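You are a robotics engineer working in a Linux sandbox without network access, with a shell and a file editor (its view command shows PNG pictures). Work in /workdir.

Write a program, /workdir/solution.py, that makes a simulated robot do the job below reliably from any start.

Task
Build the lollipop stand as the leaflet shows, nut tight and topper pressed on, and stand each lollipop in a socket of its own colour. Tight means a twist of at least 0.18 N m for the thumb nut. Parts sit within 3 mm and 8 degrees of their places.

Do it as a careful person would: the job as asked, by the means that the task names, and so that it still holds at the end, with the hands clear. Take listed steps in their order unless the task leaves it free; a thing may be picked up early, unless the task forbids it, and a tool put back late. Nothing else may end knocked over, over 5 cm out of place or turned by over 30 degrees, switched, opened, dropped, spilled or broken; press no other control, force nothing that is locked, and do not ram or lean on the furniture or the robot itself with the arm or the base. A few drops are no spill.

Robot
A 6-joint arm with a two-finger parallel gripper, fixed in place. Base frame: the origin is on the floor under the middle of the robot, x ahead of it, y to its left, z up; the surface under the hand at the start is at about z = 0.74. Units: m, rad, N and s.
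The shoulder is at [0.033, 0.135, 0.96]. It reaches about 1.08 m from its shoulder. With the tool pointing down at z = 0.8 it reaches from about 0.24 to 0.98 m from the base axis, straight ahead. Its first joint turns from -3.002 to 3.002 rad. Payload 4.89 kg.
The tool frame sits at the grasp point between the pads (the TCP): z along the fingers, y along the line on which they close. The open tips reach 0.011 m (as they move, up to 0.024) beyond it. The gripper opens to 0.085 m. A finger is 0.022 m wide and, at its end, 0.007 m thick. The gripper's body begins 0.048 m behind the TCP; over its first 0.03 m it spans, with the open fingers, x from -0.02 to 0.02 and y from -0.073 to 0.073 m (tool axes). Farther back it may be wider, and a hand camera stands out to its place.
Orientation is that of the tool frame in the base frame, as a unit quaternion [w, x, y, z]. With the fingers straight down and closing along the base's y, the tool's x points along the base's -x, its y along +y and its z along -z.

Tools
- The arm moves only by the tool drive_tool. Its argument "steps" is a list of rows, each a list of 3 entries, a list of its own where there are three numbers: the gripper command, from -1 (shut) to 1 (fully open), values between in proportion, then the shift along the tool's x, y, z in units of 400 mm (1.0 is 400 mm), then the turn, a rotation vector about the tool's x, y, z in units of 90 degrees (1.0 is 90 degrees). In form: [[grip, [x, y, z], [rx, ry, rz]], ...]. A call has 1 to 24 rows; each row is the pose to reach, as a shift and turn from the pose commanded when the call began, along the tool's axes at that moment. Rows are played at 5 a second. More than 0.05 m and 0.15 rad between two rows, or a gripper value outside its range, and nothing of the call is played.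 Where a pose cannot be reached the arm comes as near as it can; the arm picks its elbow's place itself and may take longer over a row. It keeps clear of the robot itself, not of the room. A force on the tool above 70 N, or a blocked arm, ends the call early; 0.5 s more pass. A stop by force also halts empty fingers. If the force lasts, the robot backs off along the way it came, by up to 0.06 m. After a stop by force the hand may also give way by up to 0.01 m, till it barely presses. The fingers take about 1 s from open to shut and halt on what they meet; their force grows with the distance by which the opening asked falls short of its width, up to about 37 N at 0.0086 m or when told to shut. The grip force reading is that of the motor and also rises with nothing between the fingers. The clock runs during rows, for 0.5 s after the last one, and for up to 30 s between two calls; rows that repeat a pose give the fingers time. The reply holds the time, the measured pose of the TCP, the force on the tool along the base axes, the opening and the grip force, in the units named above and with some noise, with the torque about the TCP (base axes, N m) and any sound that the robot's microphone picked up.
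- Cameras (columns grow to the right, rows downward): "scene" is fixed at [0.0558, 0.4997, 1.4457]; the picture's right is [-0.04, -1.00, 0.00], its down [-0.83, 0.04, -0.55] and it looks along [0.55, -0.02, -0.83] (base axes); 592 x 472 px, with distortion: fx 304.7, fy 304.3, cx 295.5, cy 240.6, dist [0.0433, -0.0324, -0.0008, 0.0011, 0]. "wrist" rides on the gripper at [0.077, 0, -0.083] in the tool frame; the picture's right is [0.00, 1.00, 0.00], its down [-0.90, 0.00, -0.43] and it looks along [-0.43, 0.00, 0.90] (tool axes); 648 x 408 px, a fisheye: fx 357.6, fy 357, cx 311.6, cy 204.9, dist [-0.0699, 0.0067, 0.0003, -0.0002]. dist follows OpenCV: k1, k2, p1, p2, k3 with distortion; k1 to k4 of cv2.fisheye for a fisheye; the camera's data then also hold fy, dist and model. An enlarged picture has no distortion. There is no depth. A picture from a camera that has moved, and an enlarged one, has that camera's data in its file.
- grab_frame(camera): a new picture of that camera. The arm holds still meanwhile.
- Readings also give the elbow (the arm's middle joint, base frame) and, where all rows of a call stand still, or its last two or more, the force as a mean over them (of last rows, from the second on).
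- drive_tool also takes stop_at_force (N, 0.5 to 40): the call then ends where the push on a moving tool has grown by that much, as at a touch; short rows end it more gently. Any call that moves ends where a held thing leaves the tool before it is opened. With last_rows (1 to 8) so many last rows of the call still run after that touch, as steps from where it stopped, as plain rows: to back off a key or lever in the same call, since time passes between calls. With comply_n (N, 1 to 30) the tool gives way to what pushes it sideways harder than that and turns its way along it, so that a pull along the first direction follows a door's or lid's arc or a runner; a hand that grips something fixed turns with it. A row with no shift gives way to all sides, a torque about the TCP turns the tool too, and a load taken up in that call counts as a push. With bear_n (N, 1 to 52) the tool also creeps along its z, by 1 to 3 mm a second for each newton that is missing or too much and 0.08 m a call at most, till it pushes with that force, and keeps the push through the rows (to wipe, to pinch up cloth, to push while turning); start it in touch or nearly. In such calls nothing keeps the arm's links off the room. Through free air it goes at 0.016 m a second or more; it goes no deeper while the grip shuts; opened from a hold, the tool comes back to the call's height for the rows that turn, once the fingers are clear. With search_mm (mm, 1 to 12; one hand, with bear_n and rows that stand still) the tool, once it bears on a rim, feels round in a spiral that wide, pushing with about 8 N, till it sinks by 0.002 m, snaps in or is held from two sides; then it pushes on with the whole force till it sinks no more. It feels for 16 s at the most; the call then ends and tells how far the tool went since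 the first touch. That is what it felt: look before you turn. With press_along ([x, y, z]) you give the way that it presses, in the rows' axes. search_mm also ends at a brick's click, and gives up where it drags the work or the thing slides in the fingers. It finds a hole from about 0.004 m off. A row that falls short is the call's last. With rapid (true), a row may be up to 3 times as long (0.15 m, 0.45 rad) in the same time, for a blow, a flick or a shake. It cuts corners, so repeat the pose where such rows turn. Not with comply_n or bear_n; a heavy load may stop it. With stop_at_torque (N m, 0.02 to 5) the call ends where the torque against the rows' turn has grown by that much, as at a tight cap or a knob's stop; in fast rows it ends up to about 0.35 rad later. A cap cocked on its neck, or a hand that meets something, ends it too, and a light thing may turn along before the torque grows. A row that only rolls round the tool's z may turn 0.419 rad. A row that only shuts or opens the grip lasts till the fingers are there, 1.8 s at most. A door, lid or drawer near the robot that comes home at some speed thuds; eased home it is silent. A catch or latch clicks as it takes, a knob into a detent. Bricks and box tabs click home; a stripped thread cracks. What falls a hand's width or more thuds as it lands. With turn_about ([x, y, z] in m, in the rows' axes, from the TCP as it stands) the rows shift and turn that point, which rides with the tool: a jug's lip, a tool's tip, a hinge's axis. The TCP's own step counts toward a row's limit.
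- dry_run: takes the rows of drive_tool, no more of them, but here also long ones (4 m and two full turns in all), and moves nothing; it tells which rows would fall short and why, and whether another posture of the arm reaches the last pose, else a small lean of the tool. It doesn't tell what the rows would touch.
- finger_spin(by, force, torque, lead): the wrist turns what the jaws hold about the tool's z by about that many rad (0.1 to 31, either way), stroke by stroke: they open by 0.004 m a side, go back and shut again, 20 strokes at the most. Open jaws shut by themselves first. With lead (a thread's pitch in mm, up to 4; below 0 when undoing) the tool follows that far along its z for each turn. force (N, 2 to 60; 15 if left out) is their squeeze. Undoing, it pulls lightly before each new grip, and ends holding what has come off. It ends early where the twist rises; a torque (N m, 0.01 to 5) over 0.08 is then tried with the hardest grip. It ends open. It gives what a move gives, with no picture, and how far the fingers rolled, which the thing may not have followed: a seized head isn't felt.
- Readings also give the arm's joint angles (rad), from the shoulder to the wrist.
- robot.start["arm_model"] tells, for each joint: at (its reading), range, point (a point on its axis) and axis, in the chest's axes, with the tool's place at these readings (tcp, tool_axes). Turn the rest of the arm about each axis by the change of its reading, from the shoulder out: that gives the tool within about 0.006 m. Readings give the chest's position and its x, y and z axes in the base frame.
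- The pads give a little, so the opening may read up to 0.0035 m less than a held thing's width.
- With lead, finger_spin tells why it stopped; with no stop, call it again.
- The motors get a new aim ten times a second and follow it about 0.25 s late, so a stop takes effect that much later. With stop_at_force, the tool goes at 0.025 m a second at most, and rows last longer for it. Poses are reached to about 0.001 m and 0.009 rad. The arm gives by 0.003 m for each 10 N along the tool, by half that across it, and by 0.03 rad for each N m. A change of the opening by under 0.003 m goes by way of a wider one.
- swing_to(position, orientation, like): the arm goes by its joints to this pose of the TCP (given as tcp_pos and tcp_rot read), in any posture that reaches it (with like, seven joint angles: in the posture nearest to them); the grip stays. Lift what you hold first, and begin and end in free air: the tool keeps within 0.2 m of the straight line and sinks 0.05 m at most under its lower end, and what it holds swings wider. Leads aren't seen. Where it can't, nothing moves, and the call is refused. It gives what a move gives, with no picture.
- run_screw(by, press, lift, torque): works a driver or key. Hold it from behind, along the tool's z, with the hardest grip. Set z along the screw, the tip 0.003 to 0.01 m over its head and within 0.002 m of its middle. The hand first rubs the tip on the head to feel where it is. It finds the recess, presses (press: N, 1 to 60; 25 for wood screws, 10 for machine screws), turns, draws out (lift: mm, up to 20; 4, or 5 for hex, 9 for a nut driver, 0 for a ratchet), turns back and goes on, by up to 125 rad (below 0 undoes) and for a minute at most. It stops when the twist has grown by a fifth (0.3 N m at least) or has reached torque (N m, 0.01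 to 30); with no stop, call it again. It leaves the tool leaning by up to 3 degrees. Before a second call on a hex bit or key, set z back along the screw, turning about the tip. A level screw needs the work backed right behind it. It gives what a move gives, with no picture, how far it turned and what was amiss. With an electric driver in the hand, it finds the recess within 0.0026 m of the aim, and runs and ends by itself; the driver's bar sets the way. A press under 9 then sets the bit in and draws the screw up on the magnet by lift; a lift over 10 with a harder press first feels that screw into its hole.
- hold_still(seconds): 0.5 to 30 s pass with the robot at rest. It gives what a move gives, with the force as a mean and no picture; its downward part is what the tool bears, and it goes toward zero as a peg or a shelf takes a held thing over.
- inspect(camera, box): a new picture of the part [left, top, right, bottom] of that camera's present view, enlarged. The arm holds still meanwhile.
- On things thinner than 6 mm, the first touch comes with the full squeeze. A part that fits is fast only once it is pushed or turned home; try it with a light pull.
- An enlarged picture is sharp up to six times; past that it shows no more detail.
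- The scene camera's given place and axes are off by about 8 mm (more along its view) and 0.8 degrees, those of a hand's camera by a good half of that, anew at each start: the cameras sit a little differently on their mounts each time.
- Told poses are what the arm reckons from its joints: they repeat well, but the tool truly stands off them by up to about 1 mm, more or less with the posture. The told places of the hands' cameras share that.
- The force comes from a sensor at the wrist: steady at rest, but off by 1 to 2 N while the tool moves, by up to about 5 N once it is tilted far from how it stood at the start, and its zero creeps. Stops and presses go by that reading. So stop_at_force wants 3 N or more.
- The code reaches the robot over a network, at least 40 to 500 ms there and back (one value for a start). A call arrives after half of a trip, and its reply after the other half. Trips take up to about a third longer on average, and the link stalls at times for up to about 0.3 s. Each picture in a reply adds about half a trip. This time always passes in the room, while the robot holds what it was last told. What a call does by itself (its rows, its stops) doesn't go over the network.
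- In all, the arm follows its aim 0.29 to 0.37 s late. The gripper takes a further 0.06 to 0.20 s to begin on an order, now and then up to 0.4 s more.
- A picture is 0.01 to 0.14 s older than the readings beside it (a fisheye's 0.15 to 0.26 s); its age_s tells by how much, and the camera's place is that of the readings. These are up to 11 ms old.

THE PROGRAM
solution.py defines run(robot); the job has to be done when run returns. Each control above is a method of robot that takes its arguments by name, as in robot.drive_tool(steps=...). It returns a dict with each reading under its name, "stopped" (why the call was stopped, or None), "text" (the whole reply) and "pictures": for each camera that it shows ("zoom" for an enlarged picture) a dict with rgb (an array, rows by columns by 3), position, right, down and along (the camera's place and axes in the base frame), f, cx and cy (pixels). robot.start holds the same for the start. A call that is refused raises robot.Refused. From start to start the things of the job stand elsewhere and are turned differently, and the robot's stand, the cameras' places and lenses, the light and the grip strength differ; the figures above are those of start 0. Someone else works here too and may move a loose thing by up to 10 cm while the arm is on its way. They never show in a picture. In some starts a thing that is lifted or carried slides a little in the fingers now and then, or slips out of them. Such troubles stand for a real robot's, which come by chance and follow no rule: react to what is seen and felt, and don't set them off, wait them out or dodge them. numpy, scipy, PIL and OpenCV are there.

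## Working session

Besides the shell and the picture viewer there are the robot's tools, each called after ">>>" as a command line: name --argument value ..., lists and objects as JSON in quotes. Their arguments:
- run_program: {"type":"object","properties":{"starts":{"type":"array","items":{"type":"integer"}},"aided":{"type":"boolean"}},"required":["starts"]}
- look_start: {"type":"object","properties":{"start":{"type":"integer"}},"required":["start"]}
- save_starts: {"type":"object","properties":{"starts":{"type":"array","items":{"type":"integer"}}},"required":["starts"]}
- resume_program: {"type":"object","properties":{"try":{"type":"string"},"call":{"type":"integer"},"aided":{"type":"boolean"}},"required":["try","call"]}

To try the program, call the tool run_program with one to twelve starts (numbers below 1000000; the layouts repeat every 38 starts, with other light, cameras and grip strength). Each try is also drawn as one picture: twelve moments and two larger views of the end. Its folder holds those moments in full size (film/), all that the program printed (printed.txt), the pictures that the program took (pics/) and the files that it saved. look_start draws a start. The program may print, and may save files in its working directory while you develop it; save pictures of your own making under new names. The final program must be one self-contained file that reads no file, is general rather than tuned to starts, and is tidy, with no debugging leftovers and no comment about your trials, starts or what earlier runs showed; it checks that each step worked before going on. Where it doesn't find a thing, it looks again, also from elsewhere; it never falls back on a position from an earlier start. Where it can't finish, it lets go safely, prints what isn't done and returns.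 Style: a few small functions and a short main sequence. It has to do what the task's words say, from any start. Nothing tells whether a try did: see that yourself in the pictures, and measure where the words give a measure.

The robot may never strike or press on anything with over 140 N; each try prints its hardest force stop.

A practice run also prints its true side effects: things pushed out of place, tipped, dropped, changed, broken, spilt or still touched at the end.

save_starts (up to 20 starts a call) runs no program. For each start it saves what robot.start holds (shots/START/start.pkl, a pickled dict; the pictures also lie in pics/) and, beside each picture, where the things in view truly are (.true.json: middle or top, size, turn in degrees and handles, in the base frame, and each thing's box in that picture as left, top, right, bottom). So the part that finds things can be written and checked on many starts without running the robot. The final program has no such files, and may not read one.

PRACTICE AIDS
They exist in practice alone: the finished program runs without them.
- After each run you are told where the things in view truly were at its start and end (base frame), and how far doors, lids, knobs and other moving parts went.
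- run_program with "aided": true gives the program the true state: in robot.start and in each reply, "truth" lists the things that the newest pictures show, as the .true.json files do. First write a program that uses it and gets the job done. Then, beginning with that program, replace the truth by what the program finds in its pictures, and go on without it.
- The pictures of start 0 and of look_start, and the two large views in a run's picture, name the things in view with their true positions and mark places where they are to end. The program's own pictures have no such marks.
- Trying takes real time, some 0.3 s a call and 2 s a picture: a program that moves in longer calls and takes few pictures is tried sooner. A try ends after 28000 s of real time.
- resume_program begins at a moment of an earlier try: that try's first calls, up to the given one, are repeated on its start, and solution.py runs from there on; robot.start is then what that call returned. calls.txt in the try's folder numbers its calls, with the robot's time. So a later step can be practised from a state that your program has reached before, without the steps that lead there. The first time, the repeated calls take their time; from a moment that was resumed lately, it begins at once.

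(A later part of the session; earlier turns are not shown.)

```bash
cd /workdir; cat dev/src/20_vision.py dev/src/30_detect.py
```

```text
# ---------------------------------------------------------------- pictures and model fitting

TABLE_RGB = np.array([75.0, 98.0, 122.0], np.float32)
HUES = {  # hue and its tolerance (degrees), least saturation
    "table": (-123, 30, 0.055), "wood": (58, 9, 0.11), "pink": (3, 12, 0.11), "red": (25, 10, 0.22),
    "orange": (43, 8, 0.2), "yellow": (79, 12, 0.15), "green": (155, 35, 0.1), "purple": (-58, 24, 0.1)}


def white_balance(pictures):
    """Gains that give the table's blue its usual colour."""
    rgb = np.float32([cv2.blur(picture["rgb"], (3, 3))[::4, ::4] for picture in pictures]).reshape(-1, 3)
    blueness = (rgb[:, 2] - rgb[:, 0]) / (rgb.sum(1) + 1)
    return TABLE_RGB / np.median(rgb[(blueness > min(0.06, np.percentile(blueness, 90))) & (rgb.sum(1) > 100)], 0)


class View:
    """A picture with its camera's pose, corrected by `fix`; `blind` marks what is hidden."""

    def __init__(self, picture, balance, fix=np.eye(4)):
        self.rgb = picture["rgb"].astype(np.float32) * balance
        axes = np.column_stack([picture[name] for name in ("right", "down", "along")])
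        self.camera, self.f = frame(picture["position"], turn(rotvec_of(axes))) @ fix, picture["f"]
        self.middle = np.array([picture["cx"], picture["cy"]])
        self.blind = np.zeros(self.rgb.shape[:2], np.uint8)
        smooth = cv2.GaussianBlur(self.rgb, (0, 0), 0.8)
        light = smooth.mean(2)
        r, g, b = np.moveaxis(smooth / (3 * light[..., None] + 6), 2, 0)
        saturation, hue = cv2.cartToPolar(r - g, (r + g) / 2 - b, angleInDegrees=True)
        masks = {name: (abs((hue - mean + 180) % 360 - 180) < spread) & (saturation > least)
                 for name, (mean, spread, least) in HUES.items()}
        table = masks["table"]
        self.level = np.median(light[table]) if table.mean() > 0.03 else 0.5 * np.percentile(light, 90)
        plain = (saturation < 0.1) & ~table
        masks["white"] = plain & (light > 0.9 * self.level)
        masks["grey"] = plain & (light > 0.55 * self.level)
        masks["dark"] = light < 0.62 * self.level
        masks["black"] = plain & masks["dark"]
        masks["metal"] = ~table & ~masks["pink"]
        self.masks = {name: mask.astype(np.float32) for name, mask in masks.items()}

    def behind(self, solids):
        """The same view with what these convex solids cover left out."""
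        view = copy(self)
        view.blind = self.blind.copy()
        for points in solids:
            pixels = self.project(points.reshape(-1, 3)).clip(-9000, 9000)
            cv2.fillConvexPoly(view.blind, cv2.convexHull(pixels.round().astype(np.int32)), 1)
        return view

    def moved(self, fix):
        view = copy(self)
        view.camera = self.camera @ fix
        return view

    def depth(self, points):
        return (points - place_of(self.camera)) @ axis_of(self.camera)

    def project(self, points):
        local = (points - place_of(self.camera)) @ self.camera[:3, :3]
        return self.f * local[..., :2] / np.maximum(local[..., 2:], 0.01) + self.middle

    def lift(self, pixels, height):
        """The points at this height that the pixels show."""
        flat = (np.asarray(pixels) - self.middle) / self.f
        rays = np.concatenate([flat, np.ones_like(flat[..., :1])], -1) @ self.camera[:3, :3].T
        eye = place_of(self.camera)
        return eye + rays * (height - eye[2]) / np.minimum(rays[..., 2:], -0.05)

    def scale(self, point):
        """Pixels for a metre at this point."""
        return self.f / max(self.depth(point), 0.01)

    def shows(self, points):
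        return sample(1 - self.blind, self.project(points)) > 0.99


def sample(image, pixels):
    """The image's values at these pixels; zero outside it."""
    flat = np.asarray(pixels, np.float32).reshape(-1, 2)
    grid = np.pad(flat, ((0, -len(flat) % 256 or 256), (0, 0))).reshape(-1, 256, 2)
    values = cv2.remap(np.asarray(image, np.float32), grid, None, cv2.INTER_LINEAR)
    return values.reshape(-1, *image.shape[2:])[:len(flat)].reshape(np.shape(pixels)[:-1] + image.shape[2:])


def silhouette(view, pose, piece):
    """The corners of a convex piece's outline: in the piece's frame, and in the picture."""
    pixels = view.project(apply(pose, piece.points))
    corners = cv2.convexHull(pixels.astype(np.float32), returnPoints=False).ravel()
    return piece.points[corners], pixels[corners]


def sides(polygon):
    """Outward normals and lengths of a convex polygon's sides."""
    steps = np.roll(polygon, -1, 0) - polygon
    return unit(steps[:, ::-1] * [1, -1]), np.linalg.norm(steps, axis=1)


def outline(view, pose, shape):
    """For each coloured piece: visible points of its outline, with their normals in the picture."""
    hulls = [silhouette(view, pose, piece) for piece in shape]
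    covers = []
    for corners, polygon in hulls:
        nearness = 1 / np.maximum(view.depth(apply(pose, corners)), 0.01)
        plane = np.linalg.lstsq(np.c_[polygon, np.ones(len(polygon))], nearness, rcond=None)[0]
        normals = sides(polygon)[0]
        covers.append((normals, (normals * polygon).sum(1), plane, polygon.min(0) - 2, polygon.max(0) + 2))
    for piece, (corners, polygon), own in zip(shape, hulls, covers):
        if piece.colour is None or len(polygon) < 3:
            continue
        normals, lengths = sides(polygon)
        ends = np.cumsum(lengths)
        count = int(np.clip(ends[-1] / 4, 12, 120))
        marks = (np.arange(count) + 0.5) * ends[-1] / count
        side = np.searchsorted(ends, marks)
        share = ((ends[side] - marks) / lengths[side])[:, None]
        points = share * corners[side] + (1 - share) * corners[(side + 1) % len(corners)]
        world = apply(pose, points)
        pixels, depth = view.project(world), view.depth(world)
        seen = sample(1 - view.blind, pixels + 3 * normals[side]) * sample(1 - view.blind, pixels) > 0.99
        for other, (walls, limits, plane, low, high) in zip(shape, covers):
            if other is not piece and (low < own[4]).all() and (high > own[3]).all():
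                inside = (pixels @ walls.T - limits).max(1) < 1.5
                behind = (pixels @ plane[:2] + plane[2]) * (depth - 0.0005) > 1
                seen &= ~(inside & (behind | (other.colour == piece.colour)))
        if seen.any():
            yield piece.colour, points[seen], pixels[seen], normals[side][seen]


def find_edges(view, colour, pixels, normals, reach):
    """How far along each normal the colour ends, and whether a clear edge lies there."""
    offsets = np.arange(-reach - 4, reach + 4.1, 0.5)
    lines = pixels[:, None] + offsets[:, None] * normals[:, None]
    rgb = sample(view.rgb, lines)
    change = np.zeros(lines.shape[:2])
    change[:, 2:-2] = np.linalg.norm(rgb[:, 4:] - rgb[:, :-4], axis=2) / view.level
    if colour == "hole":
        light = np.log(rgb.mean(2) + 8)
        gate = np.clip(3 * (np.roll(light, -4, 1) - np.roll(light, 4, 1)), 0, 1)
    else:
        too_dark = (rgb.mean(2) < 0.35 * view.level) & (colour in LOLLIPOPS)
        share = cv2.blur(np.maximum(sample(view.masks[colour], lines), too_dark), (5, 1))
        gate = np.roll(share, 5, 1) * (1 - 0.6 * np.roll(share, -5, 1))
    score = np.sqrt(change) * (gate + 0.03) * (1 - 0.4 * (offsets / (reach + 4)) ** 2)
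    rows = np.arange(len(pixels))[:, None]
    best = score[:, 8:-8].argmax(1)[:, None] + 8
    near = best + np.arange(-3, 4)
    around = near[rows, change[rows, near].argmax(1)[:, None]] + np.arange(-3, 4)
    weights = np.maximum(change[rows, around] - 0.6 * change[rows, around].max(1, keepdims=True), 0) + 1e-9
    clear = (gate[rows, best] > 0.3) & (change[rows, best] > 0.1)
    return (weights * offsets[around]).sum(1) / weights.sum(1), clear[:, 0]


Edges = namedtuple("Edges", "view points normals marks clear")


def match_edges(view, pose, shape, reach):
    """Pair the model's outline with the picture's edges, up to `reach` metres from it."""
    pixels_off = int(np.clip(reach * view.scale(place_of(pose)), 2, 45))
    parts = [(np.zeros((0, 3)), np.zeros((0, 2)), np.zeros(0), np.zeros(0, bool))]
    for colour, points, pixels, normals in outline(view, pose, shape):
        offsets, clear = find_edges(view, colour, pixels, normals, pixels_off)
        parts.append((points, normals, (pixels * normals).sum(1) + offsets, clear))
    return Edges(view, *map(np.concatenate, zip(*parts)))


def misses(edges, pose):
    return (edges.view.project(apply(pose, edges.points)) * edges.normals).sum(1) - edges.marks


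def fit(shape, pose, views, play, reach, pivot=None):
    """Fit a shape to the pictures. `play` is the expected error of the pose: three shifts and three turns
    along its own axes or those of a pivot. Returns the pose with the share of outline that matched."""
    start = pose if pivot is None else pivot
    back, state, play = inv(start) @ pose, np.zeros(6), np.asarray(play, float)
    for stage in np.geomspace(reach, 0.001, 4):
        matches = [match_edges(view, pose, shape, stage) for view in views]
        clear = np.concatenate([edges.clear for edges in matches])
        soft = np.concatenate([np.full(len(edges.clear), max(0.6, 0.3 * stage * edges.view.scale(place_of(pose))))
                               for edges in matches])

        def errors(six):
            moved = start @ twist(six * play) @ back
            return np.concatenate([misses(edges, moved) for edges in matches])

        for _ in range(5):
            error = errors(state)
            slope = np.stack([(errors(state + 1e-3 * step) - error) / 1e-3 for step in np.eye(6)], 1)
            weight = 0.3 * clear / (1 + (error / soft) ** 2) ** (1 if stage == reach else 2)
            state -= np.linalg.solve(slope.T @ (slope * weight[:, None]) + np.eye(6), slope.T @ (weight * error) + state)
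        pose = start @ twist(state * play) @ back
    return pose, float((clear & (abs(errors(state)) < 2 * soft)).sum() / max(len(clear), 25))



# ---------------------------------------------------------------- finding things in pictures

FLAT = (0.01, 0.01, 0.0003, 0.001, 0.001, 0.2)
RESTING = (0.006, 0.006, 0.001, 0.01, 0.01, 0.15)
LEANING = (0.006, 0.006, 0.005, 0.25, 0.25, 0.15)
LYING = (0.003, 0.006, 0.006, 0.15, 0.06, 1e-6)


def ground_grid(views, height, step):
    """Points at this height, all over what the views show."""
    rims = []
    for view in views:
        corners = view.lift(np.array(list(product(*[(0, size) for size in view.blind.shape[::-1]]))), height)
        rims.append(np.clip(corners, place_of(view.camera) - 240 * step, place_of(view.camera) + 240 * step))
    low, high = np.min(rims, (0, 1)), np.max(rims, (0, 1))
    x, y = np.meshgrid(np.arange(low[0], high[0] + step, step), np.arange(low[1], high[1] + step, step))
    return np.stack([x, y, np.full_like(x, height)], -1)


def colour_at(view, colour, points):
    return sample(view.masks[colour] * (1 - view.blind), view.project(points))


def round_patches(view, kind, height):
    """The most likely middles of round patches of a kind's colour and size."""
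    grid = ground_grid([view], height, kind.radius / 5)
    rings = np.hypot(*np.mgrid[-8:9, -8:9])
    inner, outer = rings < 4.6, (rings > 5.9) & (rings < 8.1)
    kernel = inner / inner.sum() - 0.8 * outer / outer.sum()
    score = cv2.GaussianBlur(cv2.filter2D(colour_at(view, kind.colour, grid), -1, kernel), (3, 3), 0.6)
    peaks = (score > 0.3) & (score == cv2.dilate(score, np.ones((9, 9))))
    return grid[peaks][np.argsort(-score[peaks])[:kind.count + 4]]


def colour_match(view, poses, shape):
    """For each pose: the share of points inside the pieces that show the piece's colour."""
    shares = []
    weights = np.clip(1.4 * (np.arange(24) * 0.618 % 1) - 0.2, 0, 1)[:, None]
    for piece in shape:
        if piece.colour in view.masks:
            picked = (np.arange(24) * 0.382 % 1 * len(piece.points)).astype(int)
            inside = weights * piece.points[picked] + (1 - weights) * piece.points[::-1][picked]
            inside = 0.92 * inside + 0.08 * piece.points.mean(0)
            shares.append(colour_at(view, piece.colour, apply(poses, inside)).mean(-1))
    return np.mean(shares, 0)


def on_its_side(tilt):
    return np.sin(tilt) > 0.8


def resting_poses(kind, spot, tilt):
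    """Poses of a part whose middle is at or near this spot; a lying part's x points down."""
    yaws = np.radians(np.arange(0, 360, 4) if on_its_side(tilt) else np.arange(0, 180, 5) if kind.keyed else [0])
    axes = turn(yaws[:, None] * UP) @ turn([0, tilt, 0])
    steps = np.arange(-6, 7) * (0.004 if kind is LONG_SLEEVE else 0)
    offsets = np.unique(list(product(steps, steps, [0])), axis=0)
    offsets = offsets[np.argsort(apart(offsets, 0))]
    return (frame(spot + offsets[:, None], axes) @ frame(-kind.middle * UP)).reshape(-1, 4, 4)


def refit(thing, views, reach):
    """The thing as these views show it, starting from where it was thought to be."""
    kind, tilt = thing.kind, tilt_of(thing.pose)
    if on_its_side(tilt):
        plays = [LYING]
    elif kind.keyed:
        plays = [RESTING]
    else:
        plays = [LEANING] if np.sin(tilt) > 0.1 or kind is TOPPER else [RESTING, LEANING]
    best = Thing(kind, thing.pose, -1)
    for play in plays:
        if best.score < 0.85:
            pose, score = fit(kind.shape, thing.pose, views, play, reach, frame(thing.middle, thing.pose[:3, :3]))
            if score > best.score + 0.1:
                best = Thing(kind, pose, score)
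    sunk = TABLE + min(kind.rests, key=lambda rest: abs(rest[0] - tilt))[1] - best.middle[2]
    ray = place_of(views[0].camera) - best.middle
    return Thing(kind, shifted(best.pose, max(sunk, 0) * ray / ray[2]), best.score)


def sightings(view, kind):
    """Each place where the view seems to show this kind of part."""
    for tilt, height in kind.rests:
        for spot in round_patches(view, kind, TABLE + height):
            poses = resting_poses(kind, spot, tilt)
            match = colour_match(view, poses, kind.shape)
            if match.max() > 0.5 and view.shows(spot):
                thing = refit(Thing(kind, poses[match.argmax()]), [view], 0.005 + kind.radius / 10)
                if thing.score > 0.5:
                    yield thing


def overlap(a, b):
    """Whether two things would fill the same space."""
    cores = [thing.middle + np.linspace(-1, 1, 5)[:, None] * axis_of(thing.pose)
             * max(0, thing.kind.length - thing.kind.middle - thing.kind.radius) for thing in (a, b)]
    return np.linalg.norm(cores[0][:, None] - cores[1], axis=2).min() < max(a.kind.radius, b.kind.radius) + 0.006


def likeliest(things, counts):
    """The best of these sightings: one to a place, and no more of a kind than its count."""
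    kept = []
    for thing in sorted(things, key=lambda thing: -thing.score):
        if not any(overlap(thing, other) for other in kept) \
                and sum(other.kind is thing.kind for other in kept) < counts[thing.kind]:
            kept.append(thing)
    return kept


def find_rectangle(views, colour, size, yaws, grid, allowed=1):
    """The pose of the rectangle on this grid that is best filled with a colour and ringed by the table."""
    step = grid[0, 1, 0] - grid[0, 0, 0]
    inside, table = (np.max([colour_at(view, name, grid) for view in views], 0) for name in (colour, "table"))
    half = int(np.hypot(*size) / 2 / step) + 5
    cells = step * np.stack(np.meshgrid(*2 * [np.arange(-half, half + 1)], [0]), -1)[:, :, 0]
    found = []
    for yaw in yaws:
        beyond = (abs(cells @ turn(yaw * UP))[..., :2] - np.divide(size, 2)).max(-1)
        inner, outer = beyond < 0, (beyond > 0) & (beyond < 3 * step)
        score = allowed * (cv2.filter2D(inside, -1, inner / inner.sum()) + cv2.filter2D(table, -1, outer / outer.sum()))
        found.append((score.max(), yaw, grid.reshape(-1, 3)[score.argmax()]))
    score, yaw, spot = max(found, key=lambda entry: entry[0])
    if score < 1:
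        raise Trouble("the rack, the tray or the leaflet is not in sight")
    return frame(spot * [1, 1, 0] + TABLE * UP, turn(yaw * UP))


def best_fit(shape, poses, views, play, reach):
    return max((fit(shape, pose, views, play, reach) for pose in poses), key=lambda entry: entry[1])


def find_fixtures(views):
    """The rack, the tray, the leaflet that stands behind the rack, and the wall behind that."""
    grid, yaws = ground_grid(views, TABLE + 0.008, 0.006), np.radians(np.arange(0, 180, 3))
    board = find_rectangle(views, "wood", (0.218, 0.159), yaws, grid)
    rack = Thing(RACK, *best_fit(RACK.shape, spun(board, [0, np.pi]), views, FLAT, 0.008))
    views = [view.behind(solids_of([rack])) for view in views]
    board = find_rectangle(views, "wood", (0.274, 0.051), yaws, grid)
    tray = Thing(TRAY, *fit(TRAY.shape, board, views, FLAT, 0.008))
    front = rack.pose if place_of(rack.pose) @ rack.pose[:3, 1] > 0 else spun(rack.pose, np.pi)
    behind_rack = (abs(apply(inv(front), grid)[..., :2] - [0, 0.25]) < [0.4, 0.2]).all(-1)
    yaws = bearing(front[:3, 0]) + np.radians(np.arange(-20, 21, 2))
    edge = find_rectangle(views, "white", (0.436, 0.04), yaws, grid, behind_rack) @ frame([0, -0.02, 0])
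    leaflet = Thing(LEAFLET, *fit(LEAFLET.shape, edge, views, FLAT, 0.03))
    return [rack, tray, leaflet, Thing(WALL, frame(place_of(leaflet.pose), front[:3, :3]))]


def bare_places(views):
    """Points with nothing but table around them, well away from its edges."""
    grid = ground_grid(views, TABLE, 0.01)
    table = np.max([colour_at(view, "table", grid) for view in views], 0)
    inland = cv2.erode(cv2.dilate(table, np.ones((19, 19))), np.ones((39, 39)), borderValue=0)
    return grid[::3, ::3][(cv2.erode(table, np.ones((7, 7))) * inland)[::3, ::3] > 0.5]


def find_foot(view):
    """The pose of the foot's disc, or None."""
    fits = [fit([DISC], frame(spot - FOOT.middle * UP), [view], (0.02, 0.02, 0.005, 1e-6, 1e-6, 1e-6), 0.015)
            for spot in round_patches(view, FOOT, TABLE + FOOT.middle)]
    return next((pose for pose, score in fits if score > 0.5), None)


def find_fingertips(views, guess):
    """The pixel of the shut fingers' edge: their outline is the one thing that is never table."""
    solid = np.uint8(np.mean([view.masks["table"] for view in views], 0) < 0.1)
    labels = cv2.connectedComponents(cv2.morphologyEx(solid, cv2.MORPH_OPEN, np.ones((9, 9))))[1]
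    fingers = labels == labels[int(guess[1]) + 60, int(guess[0])]
    top = np.argmax(fingers.sum(1) > 20)
    tips = np.array([np.flatnonzero(fingers[top + 10]).mean(), top])
    if np.linalg.norm(tips - guess) > 60:
        raise Trouble("the fingertips are not in sight")
    return tips


def calibrate(views, tips, tips_pixel):
    """The error of the camera's given pose, and the foot's pose, from views of the foot. `tips` holds
    the place of the fingertips for each view."""
    discs = [find_foot(view) for view in views]
    if any(disc is None for disc in discs):
        raise Trouble("the foot is not in sight")
    matches = [match_edges(view, disc, [DISC], 0.002) for view, disc in zip(views, discs)]
    play = np.array([0.005] * 3 + [0.01] * 3 + [0.02, 0.02, 0.001])
    middle = np.mean([place_of(disc) for disc in discs], 0) * [1, 1, 0] + TABLE * UP

    def errors(state):
        fix, foot = twist((state * play)[:6]), frame(middle + (state * play)[6:])
        rims = [misses(edges._replace(view=edges.view.moved(fix)), foot)[edges.clear] for edges in matches]
        seen = np.mean([view.moved(fix).project(point) for view, point in zip(views, tips)], 0)
        return np.concatenate([*rims, np.tile(seen - tips_pixel, 30), state])

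    state = least_squares(errors, np.zeros(9), loss="soft_l1", f_scale=0.7).x
    if np.percentile(abs(errors(state)), 85) > 1.2:
        raise Trouble("the pictures of the foot disagree")
    return twist((state * play)[:6]), frame(middle + (state * play)[6:])


def find_post(disc, views):
    """The foot, turned as its flat post is."""
    yaws = np.radians(np.arange(0, 180, 15))
    return Thing(FOOT, *best_fit(POST_END, spun(disc, yaws), views, (0.0005, 0.0005, 0.0005, 1e-6, 1e-6, 0.2), 0.003))


def stick_end(view, pose):
    """The pixel at which a lollipop's stick ends: both of its edges run up to there."""
    spine = along(pose, np.arange(0.05, -0.035, -0.0004)[:, None])
    pixels = view.project(spine)
    across = unit(pixels[-1] - pixels[0])[::-1] * [1, -1] * (view.f / view.depth(spine))[:, None]
    steps = [np.linalg.norm(sample(view.rgb, pixels + 0.0013 * side) - sample(view.rgb, pixels + 0.0028 * side), axis=1)
             for side in (across, -across)]
    coloured = sum(sample(view.masks[colour], pixels) for colour in HUES if colour != "table")
    evidence = np.minimum(np.divide(steps, 0.15 * view.level), 1).mean(0) * (coloured < 0.5)
    return pixels[np.cumsum(evidence - 0.6).argmax()]


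def fit_held(thing, tool, view):
    """A held part as the view shows it; it may have slid, or turned between the pads."""
    kind, ball = thing.kind, thing.kind.has_ball

    def pivot(pose):
        x = unit(np.cross(tool[:3, 1], axis_of(pose)))
        return frame(along(pose, kind.grip), np.column_stack([x, np.cross(axis_of(pose), x), axis_of(pose)]))

    def swung(pose, angles):
        return pivot(pose) @ frame(np.zeros(3), turn(np.outer(angles, [0, 1, 0]))) @ inv(pivot(pose)) @ pose

    snug = (0.002, 0.0007, 0.002, 0.06 if ball else 0.01, 0.1 if ball else 0.02, 0.05 if kind.keyed else 1e-6)
    loose = (0.006, 0.001, 0.006, 0.2 if ball else 0.02, 0.2, 0.1 if kind.keyed else 1e-6)
    best, score = fit(kind.shape, thing.pose, [view], snug, 0.006, pivot(thing.pose))
    for guess in swung(thing.pose, [0, 0.2, -0.2, 0.45, -0.45, 0.8, -0.8]):
        if score < 0.72:
            other = fit(kind.shape, guess, [view], loose, 0.012, pivot(guess))
            best, score = other if other[1] > score + 0.15 else (best, score)
    if kind.is_lollipop and axis_of(best) @ axis_of(tool) < -0.4:
        guesses = swung(best, np.linspace(-0.6, 0.6, 241))
        off = np.linalg.norm(view.project(place_of(guesses)) - stick_end(view, best), axis=1) / view.scale(place_of(best))
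        guess = guesses[np.hypot(off / 0.0005, angle_between(axis_of(guesses), axis_of(thing.pose)) / 0.1).argmin()]
        best, score = fit(kind.shape, guess, [view], snug, 0.0015, pivot(guess))
    return Thing(kind, best, score)
```

```bash
cd /workdir; cat dev/src/40_plan.py dev/src/50_arm.py
```

```text
# ---------------------------------------------------------------- keeping clear

BACK_OFF, MAX_REACH = 0.025, 0.808


class Relief:
    """How high things stand over each point of the table. Whatever is above it can come straight down."""

    CELL, CORNER, SIZE = 0.002, np.array([-0.8, -1.4]), 1400

    def __init__(self, solids, ground=TABLE):
        self.solids, self.ground, self.maps = sorted(solids, key=lambda points: points[:, 2].max()), ground, {}

    def widened(self, margin):
        if margin not in self.maps:
            heights = self.maps[margin] = np.full((self.SIZE, self.SIZE), self.ground, np.float32)
            for points in self.solids:
                rim = cv2.convexHull(np.int32(16 * (points[:, :2] - self.CORNER) / self.CELL))
                top = max(points[:, 2].max(), self.ground)
                cv2.fillConvexPoly(heights, rim, top, shift=4)
                cv2.polylines(heights, [rim], True, top, int(2 * margin / self.CELL), shift=4)
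        return self.maps[margin]

    def rise(self, points, margin):
        """How far each set of points has to rise to clear what stands within this margin of it."""
        cells = np.int32((points[..., :2] - self.CORNER) / self.CELL + 0.5).clip(0, self.SIZE - 1)
        return (self.widened(margin)[cells[..., 1], cells[..., 0]] - points[..., 2]).max(-1)


ALOFT = Relief([], TABLE + 0.265)  # over everything that belongs on the table


def skin(solids, spacing):
    """Points all over the faces of these lofts."""
    points = []
    for corners in solids:
        counts = [int(np.linalg.norm(np.diff(corners, axis=axis), axis=-1).max() / spacing) + 2 for axis in range(3)]
        grid = np.einsum("ai,bj,ck,ijkd->abcd", *[np.linspace([1, 0], [0, 1], count) for count in counts], corners)
        outside = np.ones(counts, bool)
        outside[1:-1, 1:-1, 1:-1] = False
        points.append(grid[outside])
    return np.concatenate(points)


@lru_cache(None)
def finger_points(width, gap):
    """Where the fingers pass between this opening and this grip."""
    return skin(finger_solids(gap) + finger_solids(width)[:2] + finger_solids(width)[4:6], 0.007)


def part_points(kind):
    rims = np.concatenate([piece.points[::3] for piece in kind.shape])
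    return np.concatenate([rims * scale for scale in (1, 0.75, 0.5, 0.25)])


BODY_POINTS = skin(BODY_SOLIDS + CAMERA_SOLIDS, 0.014)
BODY_POINTS = np.concatenate([BODY_POINTS, BODY_POINTS - BACK_OFF * UP])
HAND_POINTS = np.concatenate([BODY_POINTS, finger_points(0, FULL_GAP)])


def line(poses, step=0.04):
    """Rows along these poses, at most a step and 0.13 rad apart."""
    poses = np.asarray(poses)
    turns = rotvec_of(np.swapaxes(poses[:-1, :3, :3], 1, 2) @ poses[1:, :3, :3])
    shifts = np.diff(place_of(poses), axis=0)
    efforts = np.maximum(np.linalg.norm(shifts, axis=1) / step, np.linalg.norm(turns, axis=1) / 0.13) + 1e-9
    ends = np.cumsum(efforts)
    marks = np.linspace(0, ends[-1], int(ends[-1]) + 2)[1:]
    leg = np.searchsorted(ends, marks).clip(0, len(ends) - 1)
    share = (1 - (ends[leg] - marks) / efforts[leg])[:, None]
    return list(frame(place_of(poses[leg]) + share * shifts[leg], poses[leg, :3, :3] @ turn(share * turns[leg])))


def within_reach(tools):
    """These poses, drawn toward the shoulder where they are too far."""
    for _ in range(4):
        excess = np.maximum(posture(tools).reach - MAX_REACH - 0.003, 0)[..., None]
        tools = shifted(tools, -excess * unit((place_of(tools) - SHOULDER) * [1, 1, 0]))
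    return tools


def made_safe(tools, relief, points):
    """These poses, raised until the arm and these points of the tool are well clear."""
    rise = np.maximum(relief.rise(apply(tools, points), 0.016) + 0.02, relief.rise(posture(tools).links, 0.07) + 0.07)
    return shifted(tools, np.maximum(rise, 0)[..., None] * UP)


def crossing(start, end, relief, points):
    """Rows that take the tool straight up, over whatever is in the way, and straight down."""
    ends = np.array([start, end])
    rolls, offsets = posture(ends).roll, place_of(ends) - SHOULDER
    size = max(apart(*offsets) / 0.015, abs(rolls[1] - rolls[0]) / 0.1, angle_between(*axis_of(ends)) / 0.06)
    blend = np.linspace([1, 0], [0, 1], int(size) + 2)
    level = blend @ offsets * [1, 1, 0]
    level = unit(level) * np.maximum(apart(level, 0), blend @ np.minimum(apart(offsets, 0), 0.45))[:, None]
    tools = tool_pose(SHOULDER + level + blend @ offsets * UP, unit(blend @ axis_of(ends)), blend @ rolls)
    for _ in range(2):
        heights = maximum_filter1d(made_safe(tools, relief, points)[:, 2, 3], 5)
        tools[:, 2, 3] = np.minimum(np.maximum.accumulate(heights), np.maximum.accumulate(heights[::-1])[::-1])
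        tools = within_reach(tools)
    return line([start, tools[0]]) + line(tools) + line([tools[-1], end])


# ---------------------------------------------------------------- choosing how to hold a part

LEANS, SPINS = np.radians(np.arange(-10, 131, 10)), np.radians(np.arange(0, 360, 10))
OPENINGS = ((0.018, 0.005, 0), (0.014, 0.002, 0.7), (0.007, 0.002, 2))  # beyond the part's width, margin, cost
HALT_COST = 6

Grip = namedtuple("Grip", "cost tool gap")


@dataclass(eq=False)
class Spot:
    """Where a part may be put: a pose on a host, or on the table without one."""
    seat: np.ndarray
    host: Thing = None
    depth: float = 0  # how far the part slides on to its seat
    onward: float = 0  # the cost of taking it on from there

    @property
    def pose(self):
        return self.host.pose @ self.seat if self.host else self.seat


@lru_cache(None)
def holds(kind):
    """Tool poses in a part's frame, for each lean from its axis and each spin about it, with what each
    lean costs. A ball's stem should be in the camera's sight; to be laid down it may also be gripped askew."""
    axes = turn(np.outer(np.pi - LEANS, [0, 1, 0]))
    pad = 0.0013 + PAD_HALF * (abs(np.cos(LEANS)) + abs(np.sin(LEANS)))
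    heights = np.where(LEANS < 1.6, np.maximum(kind.grip, pad), np.minimum(kind.grip, kind.length - pad))
    leaning = frame(np.outer(heights, UP) - (tip_reach(kind.width) - PAD_HALF) * axes[:, :, 2], axes)
    costs = 8.0 * kind.has_ball * np.maximum(0.4 - LEANS, 0)
    if kind.has_ball:
        askew = spun(leaning[LEANS > 1.1, None], np.array([-0.55, 0.55, np.pi])).reshape(-1, 4, 4)
        leaning, costs = np.concatenate([leaning, askew]), np.concatenate([costs, np.full(len(askew), 2.0)])
    return spun(np.eye(4), SPINS) @ leaning[:, None], costs[:, None]


def judge(relief, kind, tools):
    """For each tool pose: its cost (endless where it won't do), the pose raised as far as the
    fingers need, and the opening to use there."""
    arm, tilt, skew = posture(tools), np.pi - tilt_of(tools), abs(tools[..., 2, 1])
    reach = np.maximum(arm.reach, posture(shifted(tools, 0.05 * UP)).reach)
    strain = ((tilt / 0.7) ** 2 + (skew / 0.2) ** 2 + 0.1 * abs(arm.roll) + (np.maximum(reach - 0.76, 0) / 0.04) ** 2
              + (np.maximum(0.2 - arm.span, 0) / 0.1) ** 2)
    good = (tilt < 1.02) & (skew < 0.38) & (reach < MAX_REACH) & (arm.span > 0.06) & (abs(arm.roll) < 3)
    good[good] = relief.rise(arm.links[good], 0.07) < -0.07
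    good[good] = relief.rise(apply(tools[good], BODY_POINTS), 0.008) < -0.006
    most_rise = 0.0085 if kind.has_ball else min(0.006, 0.35 * kind.length)
    costs, rises = np.full((2, len(OPENINGS)) + good.shape, np.inf)
    for level, (extra, margin, cost) in enumerate(OPENINGS):
        fingers = apply(tools[good], finger_points(kind.width, kind.width + extra))
        rises[level][good] = rise = np.maximum(relief.rise(fingers, margin) + 0.0012, 0)
        costs[level][good] = np.where(rise < most_rise, strain[good] + cost + rise / 0.003, np.inf)
    best = costs.argmin(0)
    rise = np.minimum(np.take_along_axis(rises, best[None], 0)[0], 1)
    return Grip(costs.min(0), shifted(tools, rise[..., None] * UP), kind.width + np.array(OPENINGS)[best, 0])


def effort(tools, present):
    """The cost of getting to these tool poses."""
    rolled = abs(posture(tools).roll - posture(present).roll)
    tilted = angle_between(axis_of(tools), axis_of(present))
    return 0.3 * rolled + 0.6 * tilted + 2 * apart(place_of(tools), place_of(present)) + (rolled + tilted > 0.1)


def cheapest(grips, extra):
    total = grips.cost + extra
    best = np.unravel_index(total.argmin(), total.shape)
    return Grip(total[best], grips.tool[best], grips.gap[best])


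def cost_of_spot(relief, kind, spot):
    """The cost of putting a part there, for each hold that it may come in."""
    cost = judge(relief, kind, spot.pose @ holds(kind)[0]).cost
    if kind.keyed and spot.host:
        return np.minimum(cost, np.roll(cost, len(SPINS) // 2, 1))
    return cost.min(1, keepdims=True) + 0 * SPINS


def pick_options(thing, obstacles):
    """Every grip on a thing where it is. A ring that lies on its side may be stood on either end."""
    kind, ends = thing.kind, [thing]
    if kind.keyed:
        obstacles = obstacles + [piece.points for piece in thing.pieces if piece.colour not in (None, "hole")]
    if kind.reversible and on_its_side(tilt_of(thing.pose)):
        ends.append(thing.reversed)
    grips = judge(Relief(obstacles), kind, np.array([end.pose for end in ends])[:, None, None] @ holds(kind)[0])
    return grips._replace(cost=grips.cost + holds(kind)[1])


def plan_pick(scene, thing, goals, present):
    """The best grip on a thing, and the spots to take it to: the goals and, where it has to change
    its hold on the way, halts. Without goals, any halt will do."""
    kind, obstacles = thing.kind, solids_of(scene.things(but=thing))
    relief, picks = Relief(obstacles), pick_options(thing, obstacles)
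    onward = reduce(np.minimum, [cost_of_spot(relief, kind, goal) for goal in goals], np.inf)
    direct = cheapest(picks, onward).cost <= picks.cost.min() + HALT_COST + 2
    halts = [] if direct else scene.halts(kind, relief)
    costs = [cost_of_spot(relief, kind, halt) for halt in halts]
    for _ in range(3):
        for halt, cost in zip(halts, costs):
            halt.onward = HALT_COST + (cost + holds(kind)[1] + (onward if goals else 0)).min()
            onward = np.minimum(onward, cost + halt.onward)
    return cheapest(picks, onward + effort(picks.tool, present)), goals + halts


def plan_put(scene, kind, hold, spots, present):
    """The best of these spots for a part that has this pose in the hand, and the grip that leaves it there."""
    relief, options = Relief(solids_of(scene.things())), [(Grip(np.inf, None, None), None)]
    for spot in spots:
        tools = spun(spot.pose, np.array([0, np.pi]) if kind.keyed and spot.host else SPINS) @ inv(hold)
        options.append((cheapest(judge(relief, kind, tools), spot.onward + effort(tools, present)), spot))
    return min(options, key=lambda option: option[0].cost)


# ---------------------------------------------------------------- the robot

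WIDE, NEAR = [106, 0, 518, 230], [150, 70, 474, 270]
SHUT_TIPS = np.array([0.011, 0, 0.0195])


class Arm:
    """The robot with its last readings, the pose last asked of it, and its camera's corrections."""

    def __init__(self, robot):
        self.robot, self.sounds = robot, ""
        self.read(robot.start)
        self.aim, self.readings, self.gap = self.pose, 1, FULL_GAP
        self.fix, self.balance = np.eye(4), None
        self.held = None  # a thing with its pose in the tool's frame

    def read(self, reply):
        if "tcp_pos" in reply:
            self.pose = frame(reply["tcp_pos"], Rotation.from_quat(np.roll(reply["tcp_rot"], -1)).as_matrix())
            self.width = reply["width"]
            self.sounds += reply.get("text", "").partition("heard:")[2].partition("\n")[0]
        return reply

    def call(self, control, **arguments):
        try:
            return self.read(getattr(self.robot, control)(**arguments))
        except self.robot.Refused as refusal:
            raise Trouble(str(refusal)) from refusal

    def track(self, aim):
        """Rows count from the pose last asked, which is never told: average it from the readings."""
        error = inv(aim) @ self.pose
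        six = np.concatenate([place_of(error), rotvec_of(error[:3, :3])])
        lost = np.linalg.norm(six[:3]) > 0.003 or np.linalg.norm(six[3:]) > 0.03
        self.readings = 1 if lost else min(self.readings + 1, 5)
        self.aim = aim @ twist(six / self.readings)

    def drive(self, poses, **options):
        """Play rows. Returns why they were stopped, or None."""
        for first in range(0, len(poses), 20):
            chunk = np.array(poses[first:first + 20])
            rows = [[2 * float(self.gap) / FULL_GAP - 1, (place_of(row) / 0.4).tolist(),
                     (rotvec_of(row[:3, :3]) / (np.pi / 2)).tolist()] for row in inv(self.aim) @ chunk]
            stopped = self.call("drive_tool", steps=rows, **options)["stopped"]
            self.track(self.pose if stopped else chunk[-1])
            if stopped:
                self.readings = 0
                return stopped
        return None

    @property
    def lost_hold(self):
        return self.held is not None and self.width < self.held.kind.width / 2

    def move(self, rows):
        """Play rows that lead through free air."""
        stopped = self.drive(rows + rows[-1:])
        if self.lost_hold:
            name, self.held = self.held.kind.name, None
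            raise Trouble(f"the {name} slipped out of the fingers")
        if stopped or np.linalg.norm(place_of(self.pose) - place_of(rows[-1])) > 0.01:
            raise Trouble(stopped or "the arm fell short")

    def slide(self, *poses):
        """Go straight from pose to pose."""
        self.move([row for leg in zip((self.aim,) + poses, poses) for row in line(leg)])

    @property
    def points(self):
        """Points all over the hand and what it holds."""
        held = [apply(self.held.pose, part_points(self.held.kind))] if self.held else []
        return np.concatenate([HAND_POINTS] + held)

    def travel(self, goal, relief):
        self.move(crossing(self.aim, goal, relief, self.points))

    def set_gap(self, gap):
        self.gap = gap
        self.drive(2 * [self.aim])

    def snap(self, box=WIDE):
        return self.call("inspect", camera="wrist", box=box)["pictures"]["zoom"], self.pose, self.width

    def view(self, picture, tool, width):
        hand = [apply(tool, solid.reshape(-1, 3)) for solid in finger_solids(width) + BODY_SOLIDS]
        return View(picture, self.balance, self.fix).behind(hand)

    def look(self, box=WIDE):
        return self.view(*self.snap(box))


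def lookout(target, height, roll=0.0, lean=0.0, angle=0.2):
    """A tool pose at this height from which the camera sees a point at this angle from the fingers'
    direction. The fingers lean away from the robot by `lean`."""
    z = np.sin(lean) * heading(bearing(target - SHOULDER)) - np.cos(lean) * UP
    tool = tool_pose(target * [1, 1, 0] + height * UP, z, np.float64(roll))
    for _ in range(3):
        eye, ray = apply(tool, [0.077, 0, -0.083])[0], tool[:3, :3] @ [-np.sin(angle), 0, np.cos(angle)]
        tool = tool_pose(place_of(tool) + target - (eye + ray * (target[2] - eye[2]) / ray[2]), z, np.float64(roll))
    return within_reach(tool)


def survey_poses(foot, turned=0.0):
    """Tool poses whose pictures cover the table round the foot."""
    middle = bearing(foot - SHOULDER) + 0.13 + turned
    far = min(apart(foot, SHOULDER) + 0.27, 0.83)
    rows = [(far, 1.24, 0.11, angle) for angle in (-0.6, -0.2, 0.2, 0.6)]
    rows += [(far / 2 + 0.1, 1.15, 0, angle) for angle in (0.6, 0, -0.6)]
    return [lookout(SHOULDER * [1, 1, 0] + radius * heading(middle + angle) + TABLE * UP, height, 3 * turned, lean)
            for radius, height, lean, angle in rows]


def foot_poses(foot):
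    """Tool poses that show the foot from five sides."""
    return [lookout(foot, *way) for way in ((1.06, -2.2, 0.25, 0.2), (1.06, -1.1, 0, 0), (1.06, 0, -0.2, 0.25),
                                            (1.14, 1.1, 0, 0.3), (1.06, 2.2, 0.1, -0.05))]
```

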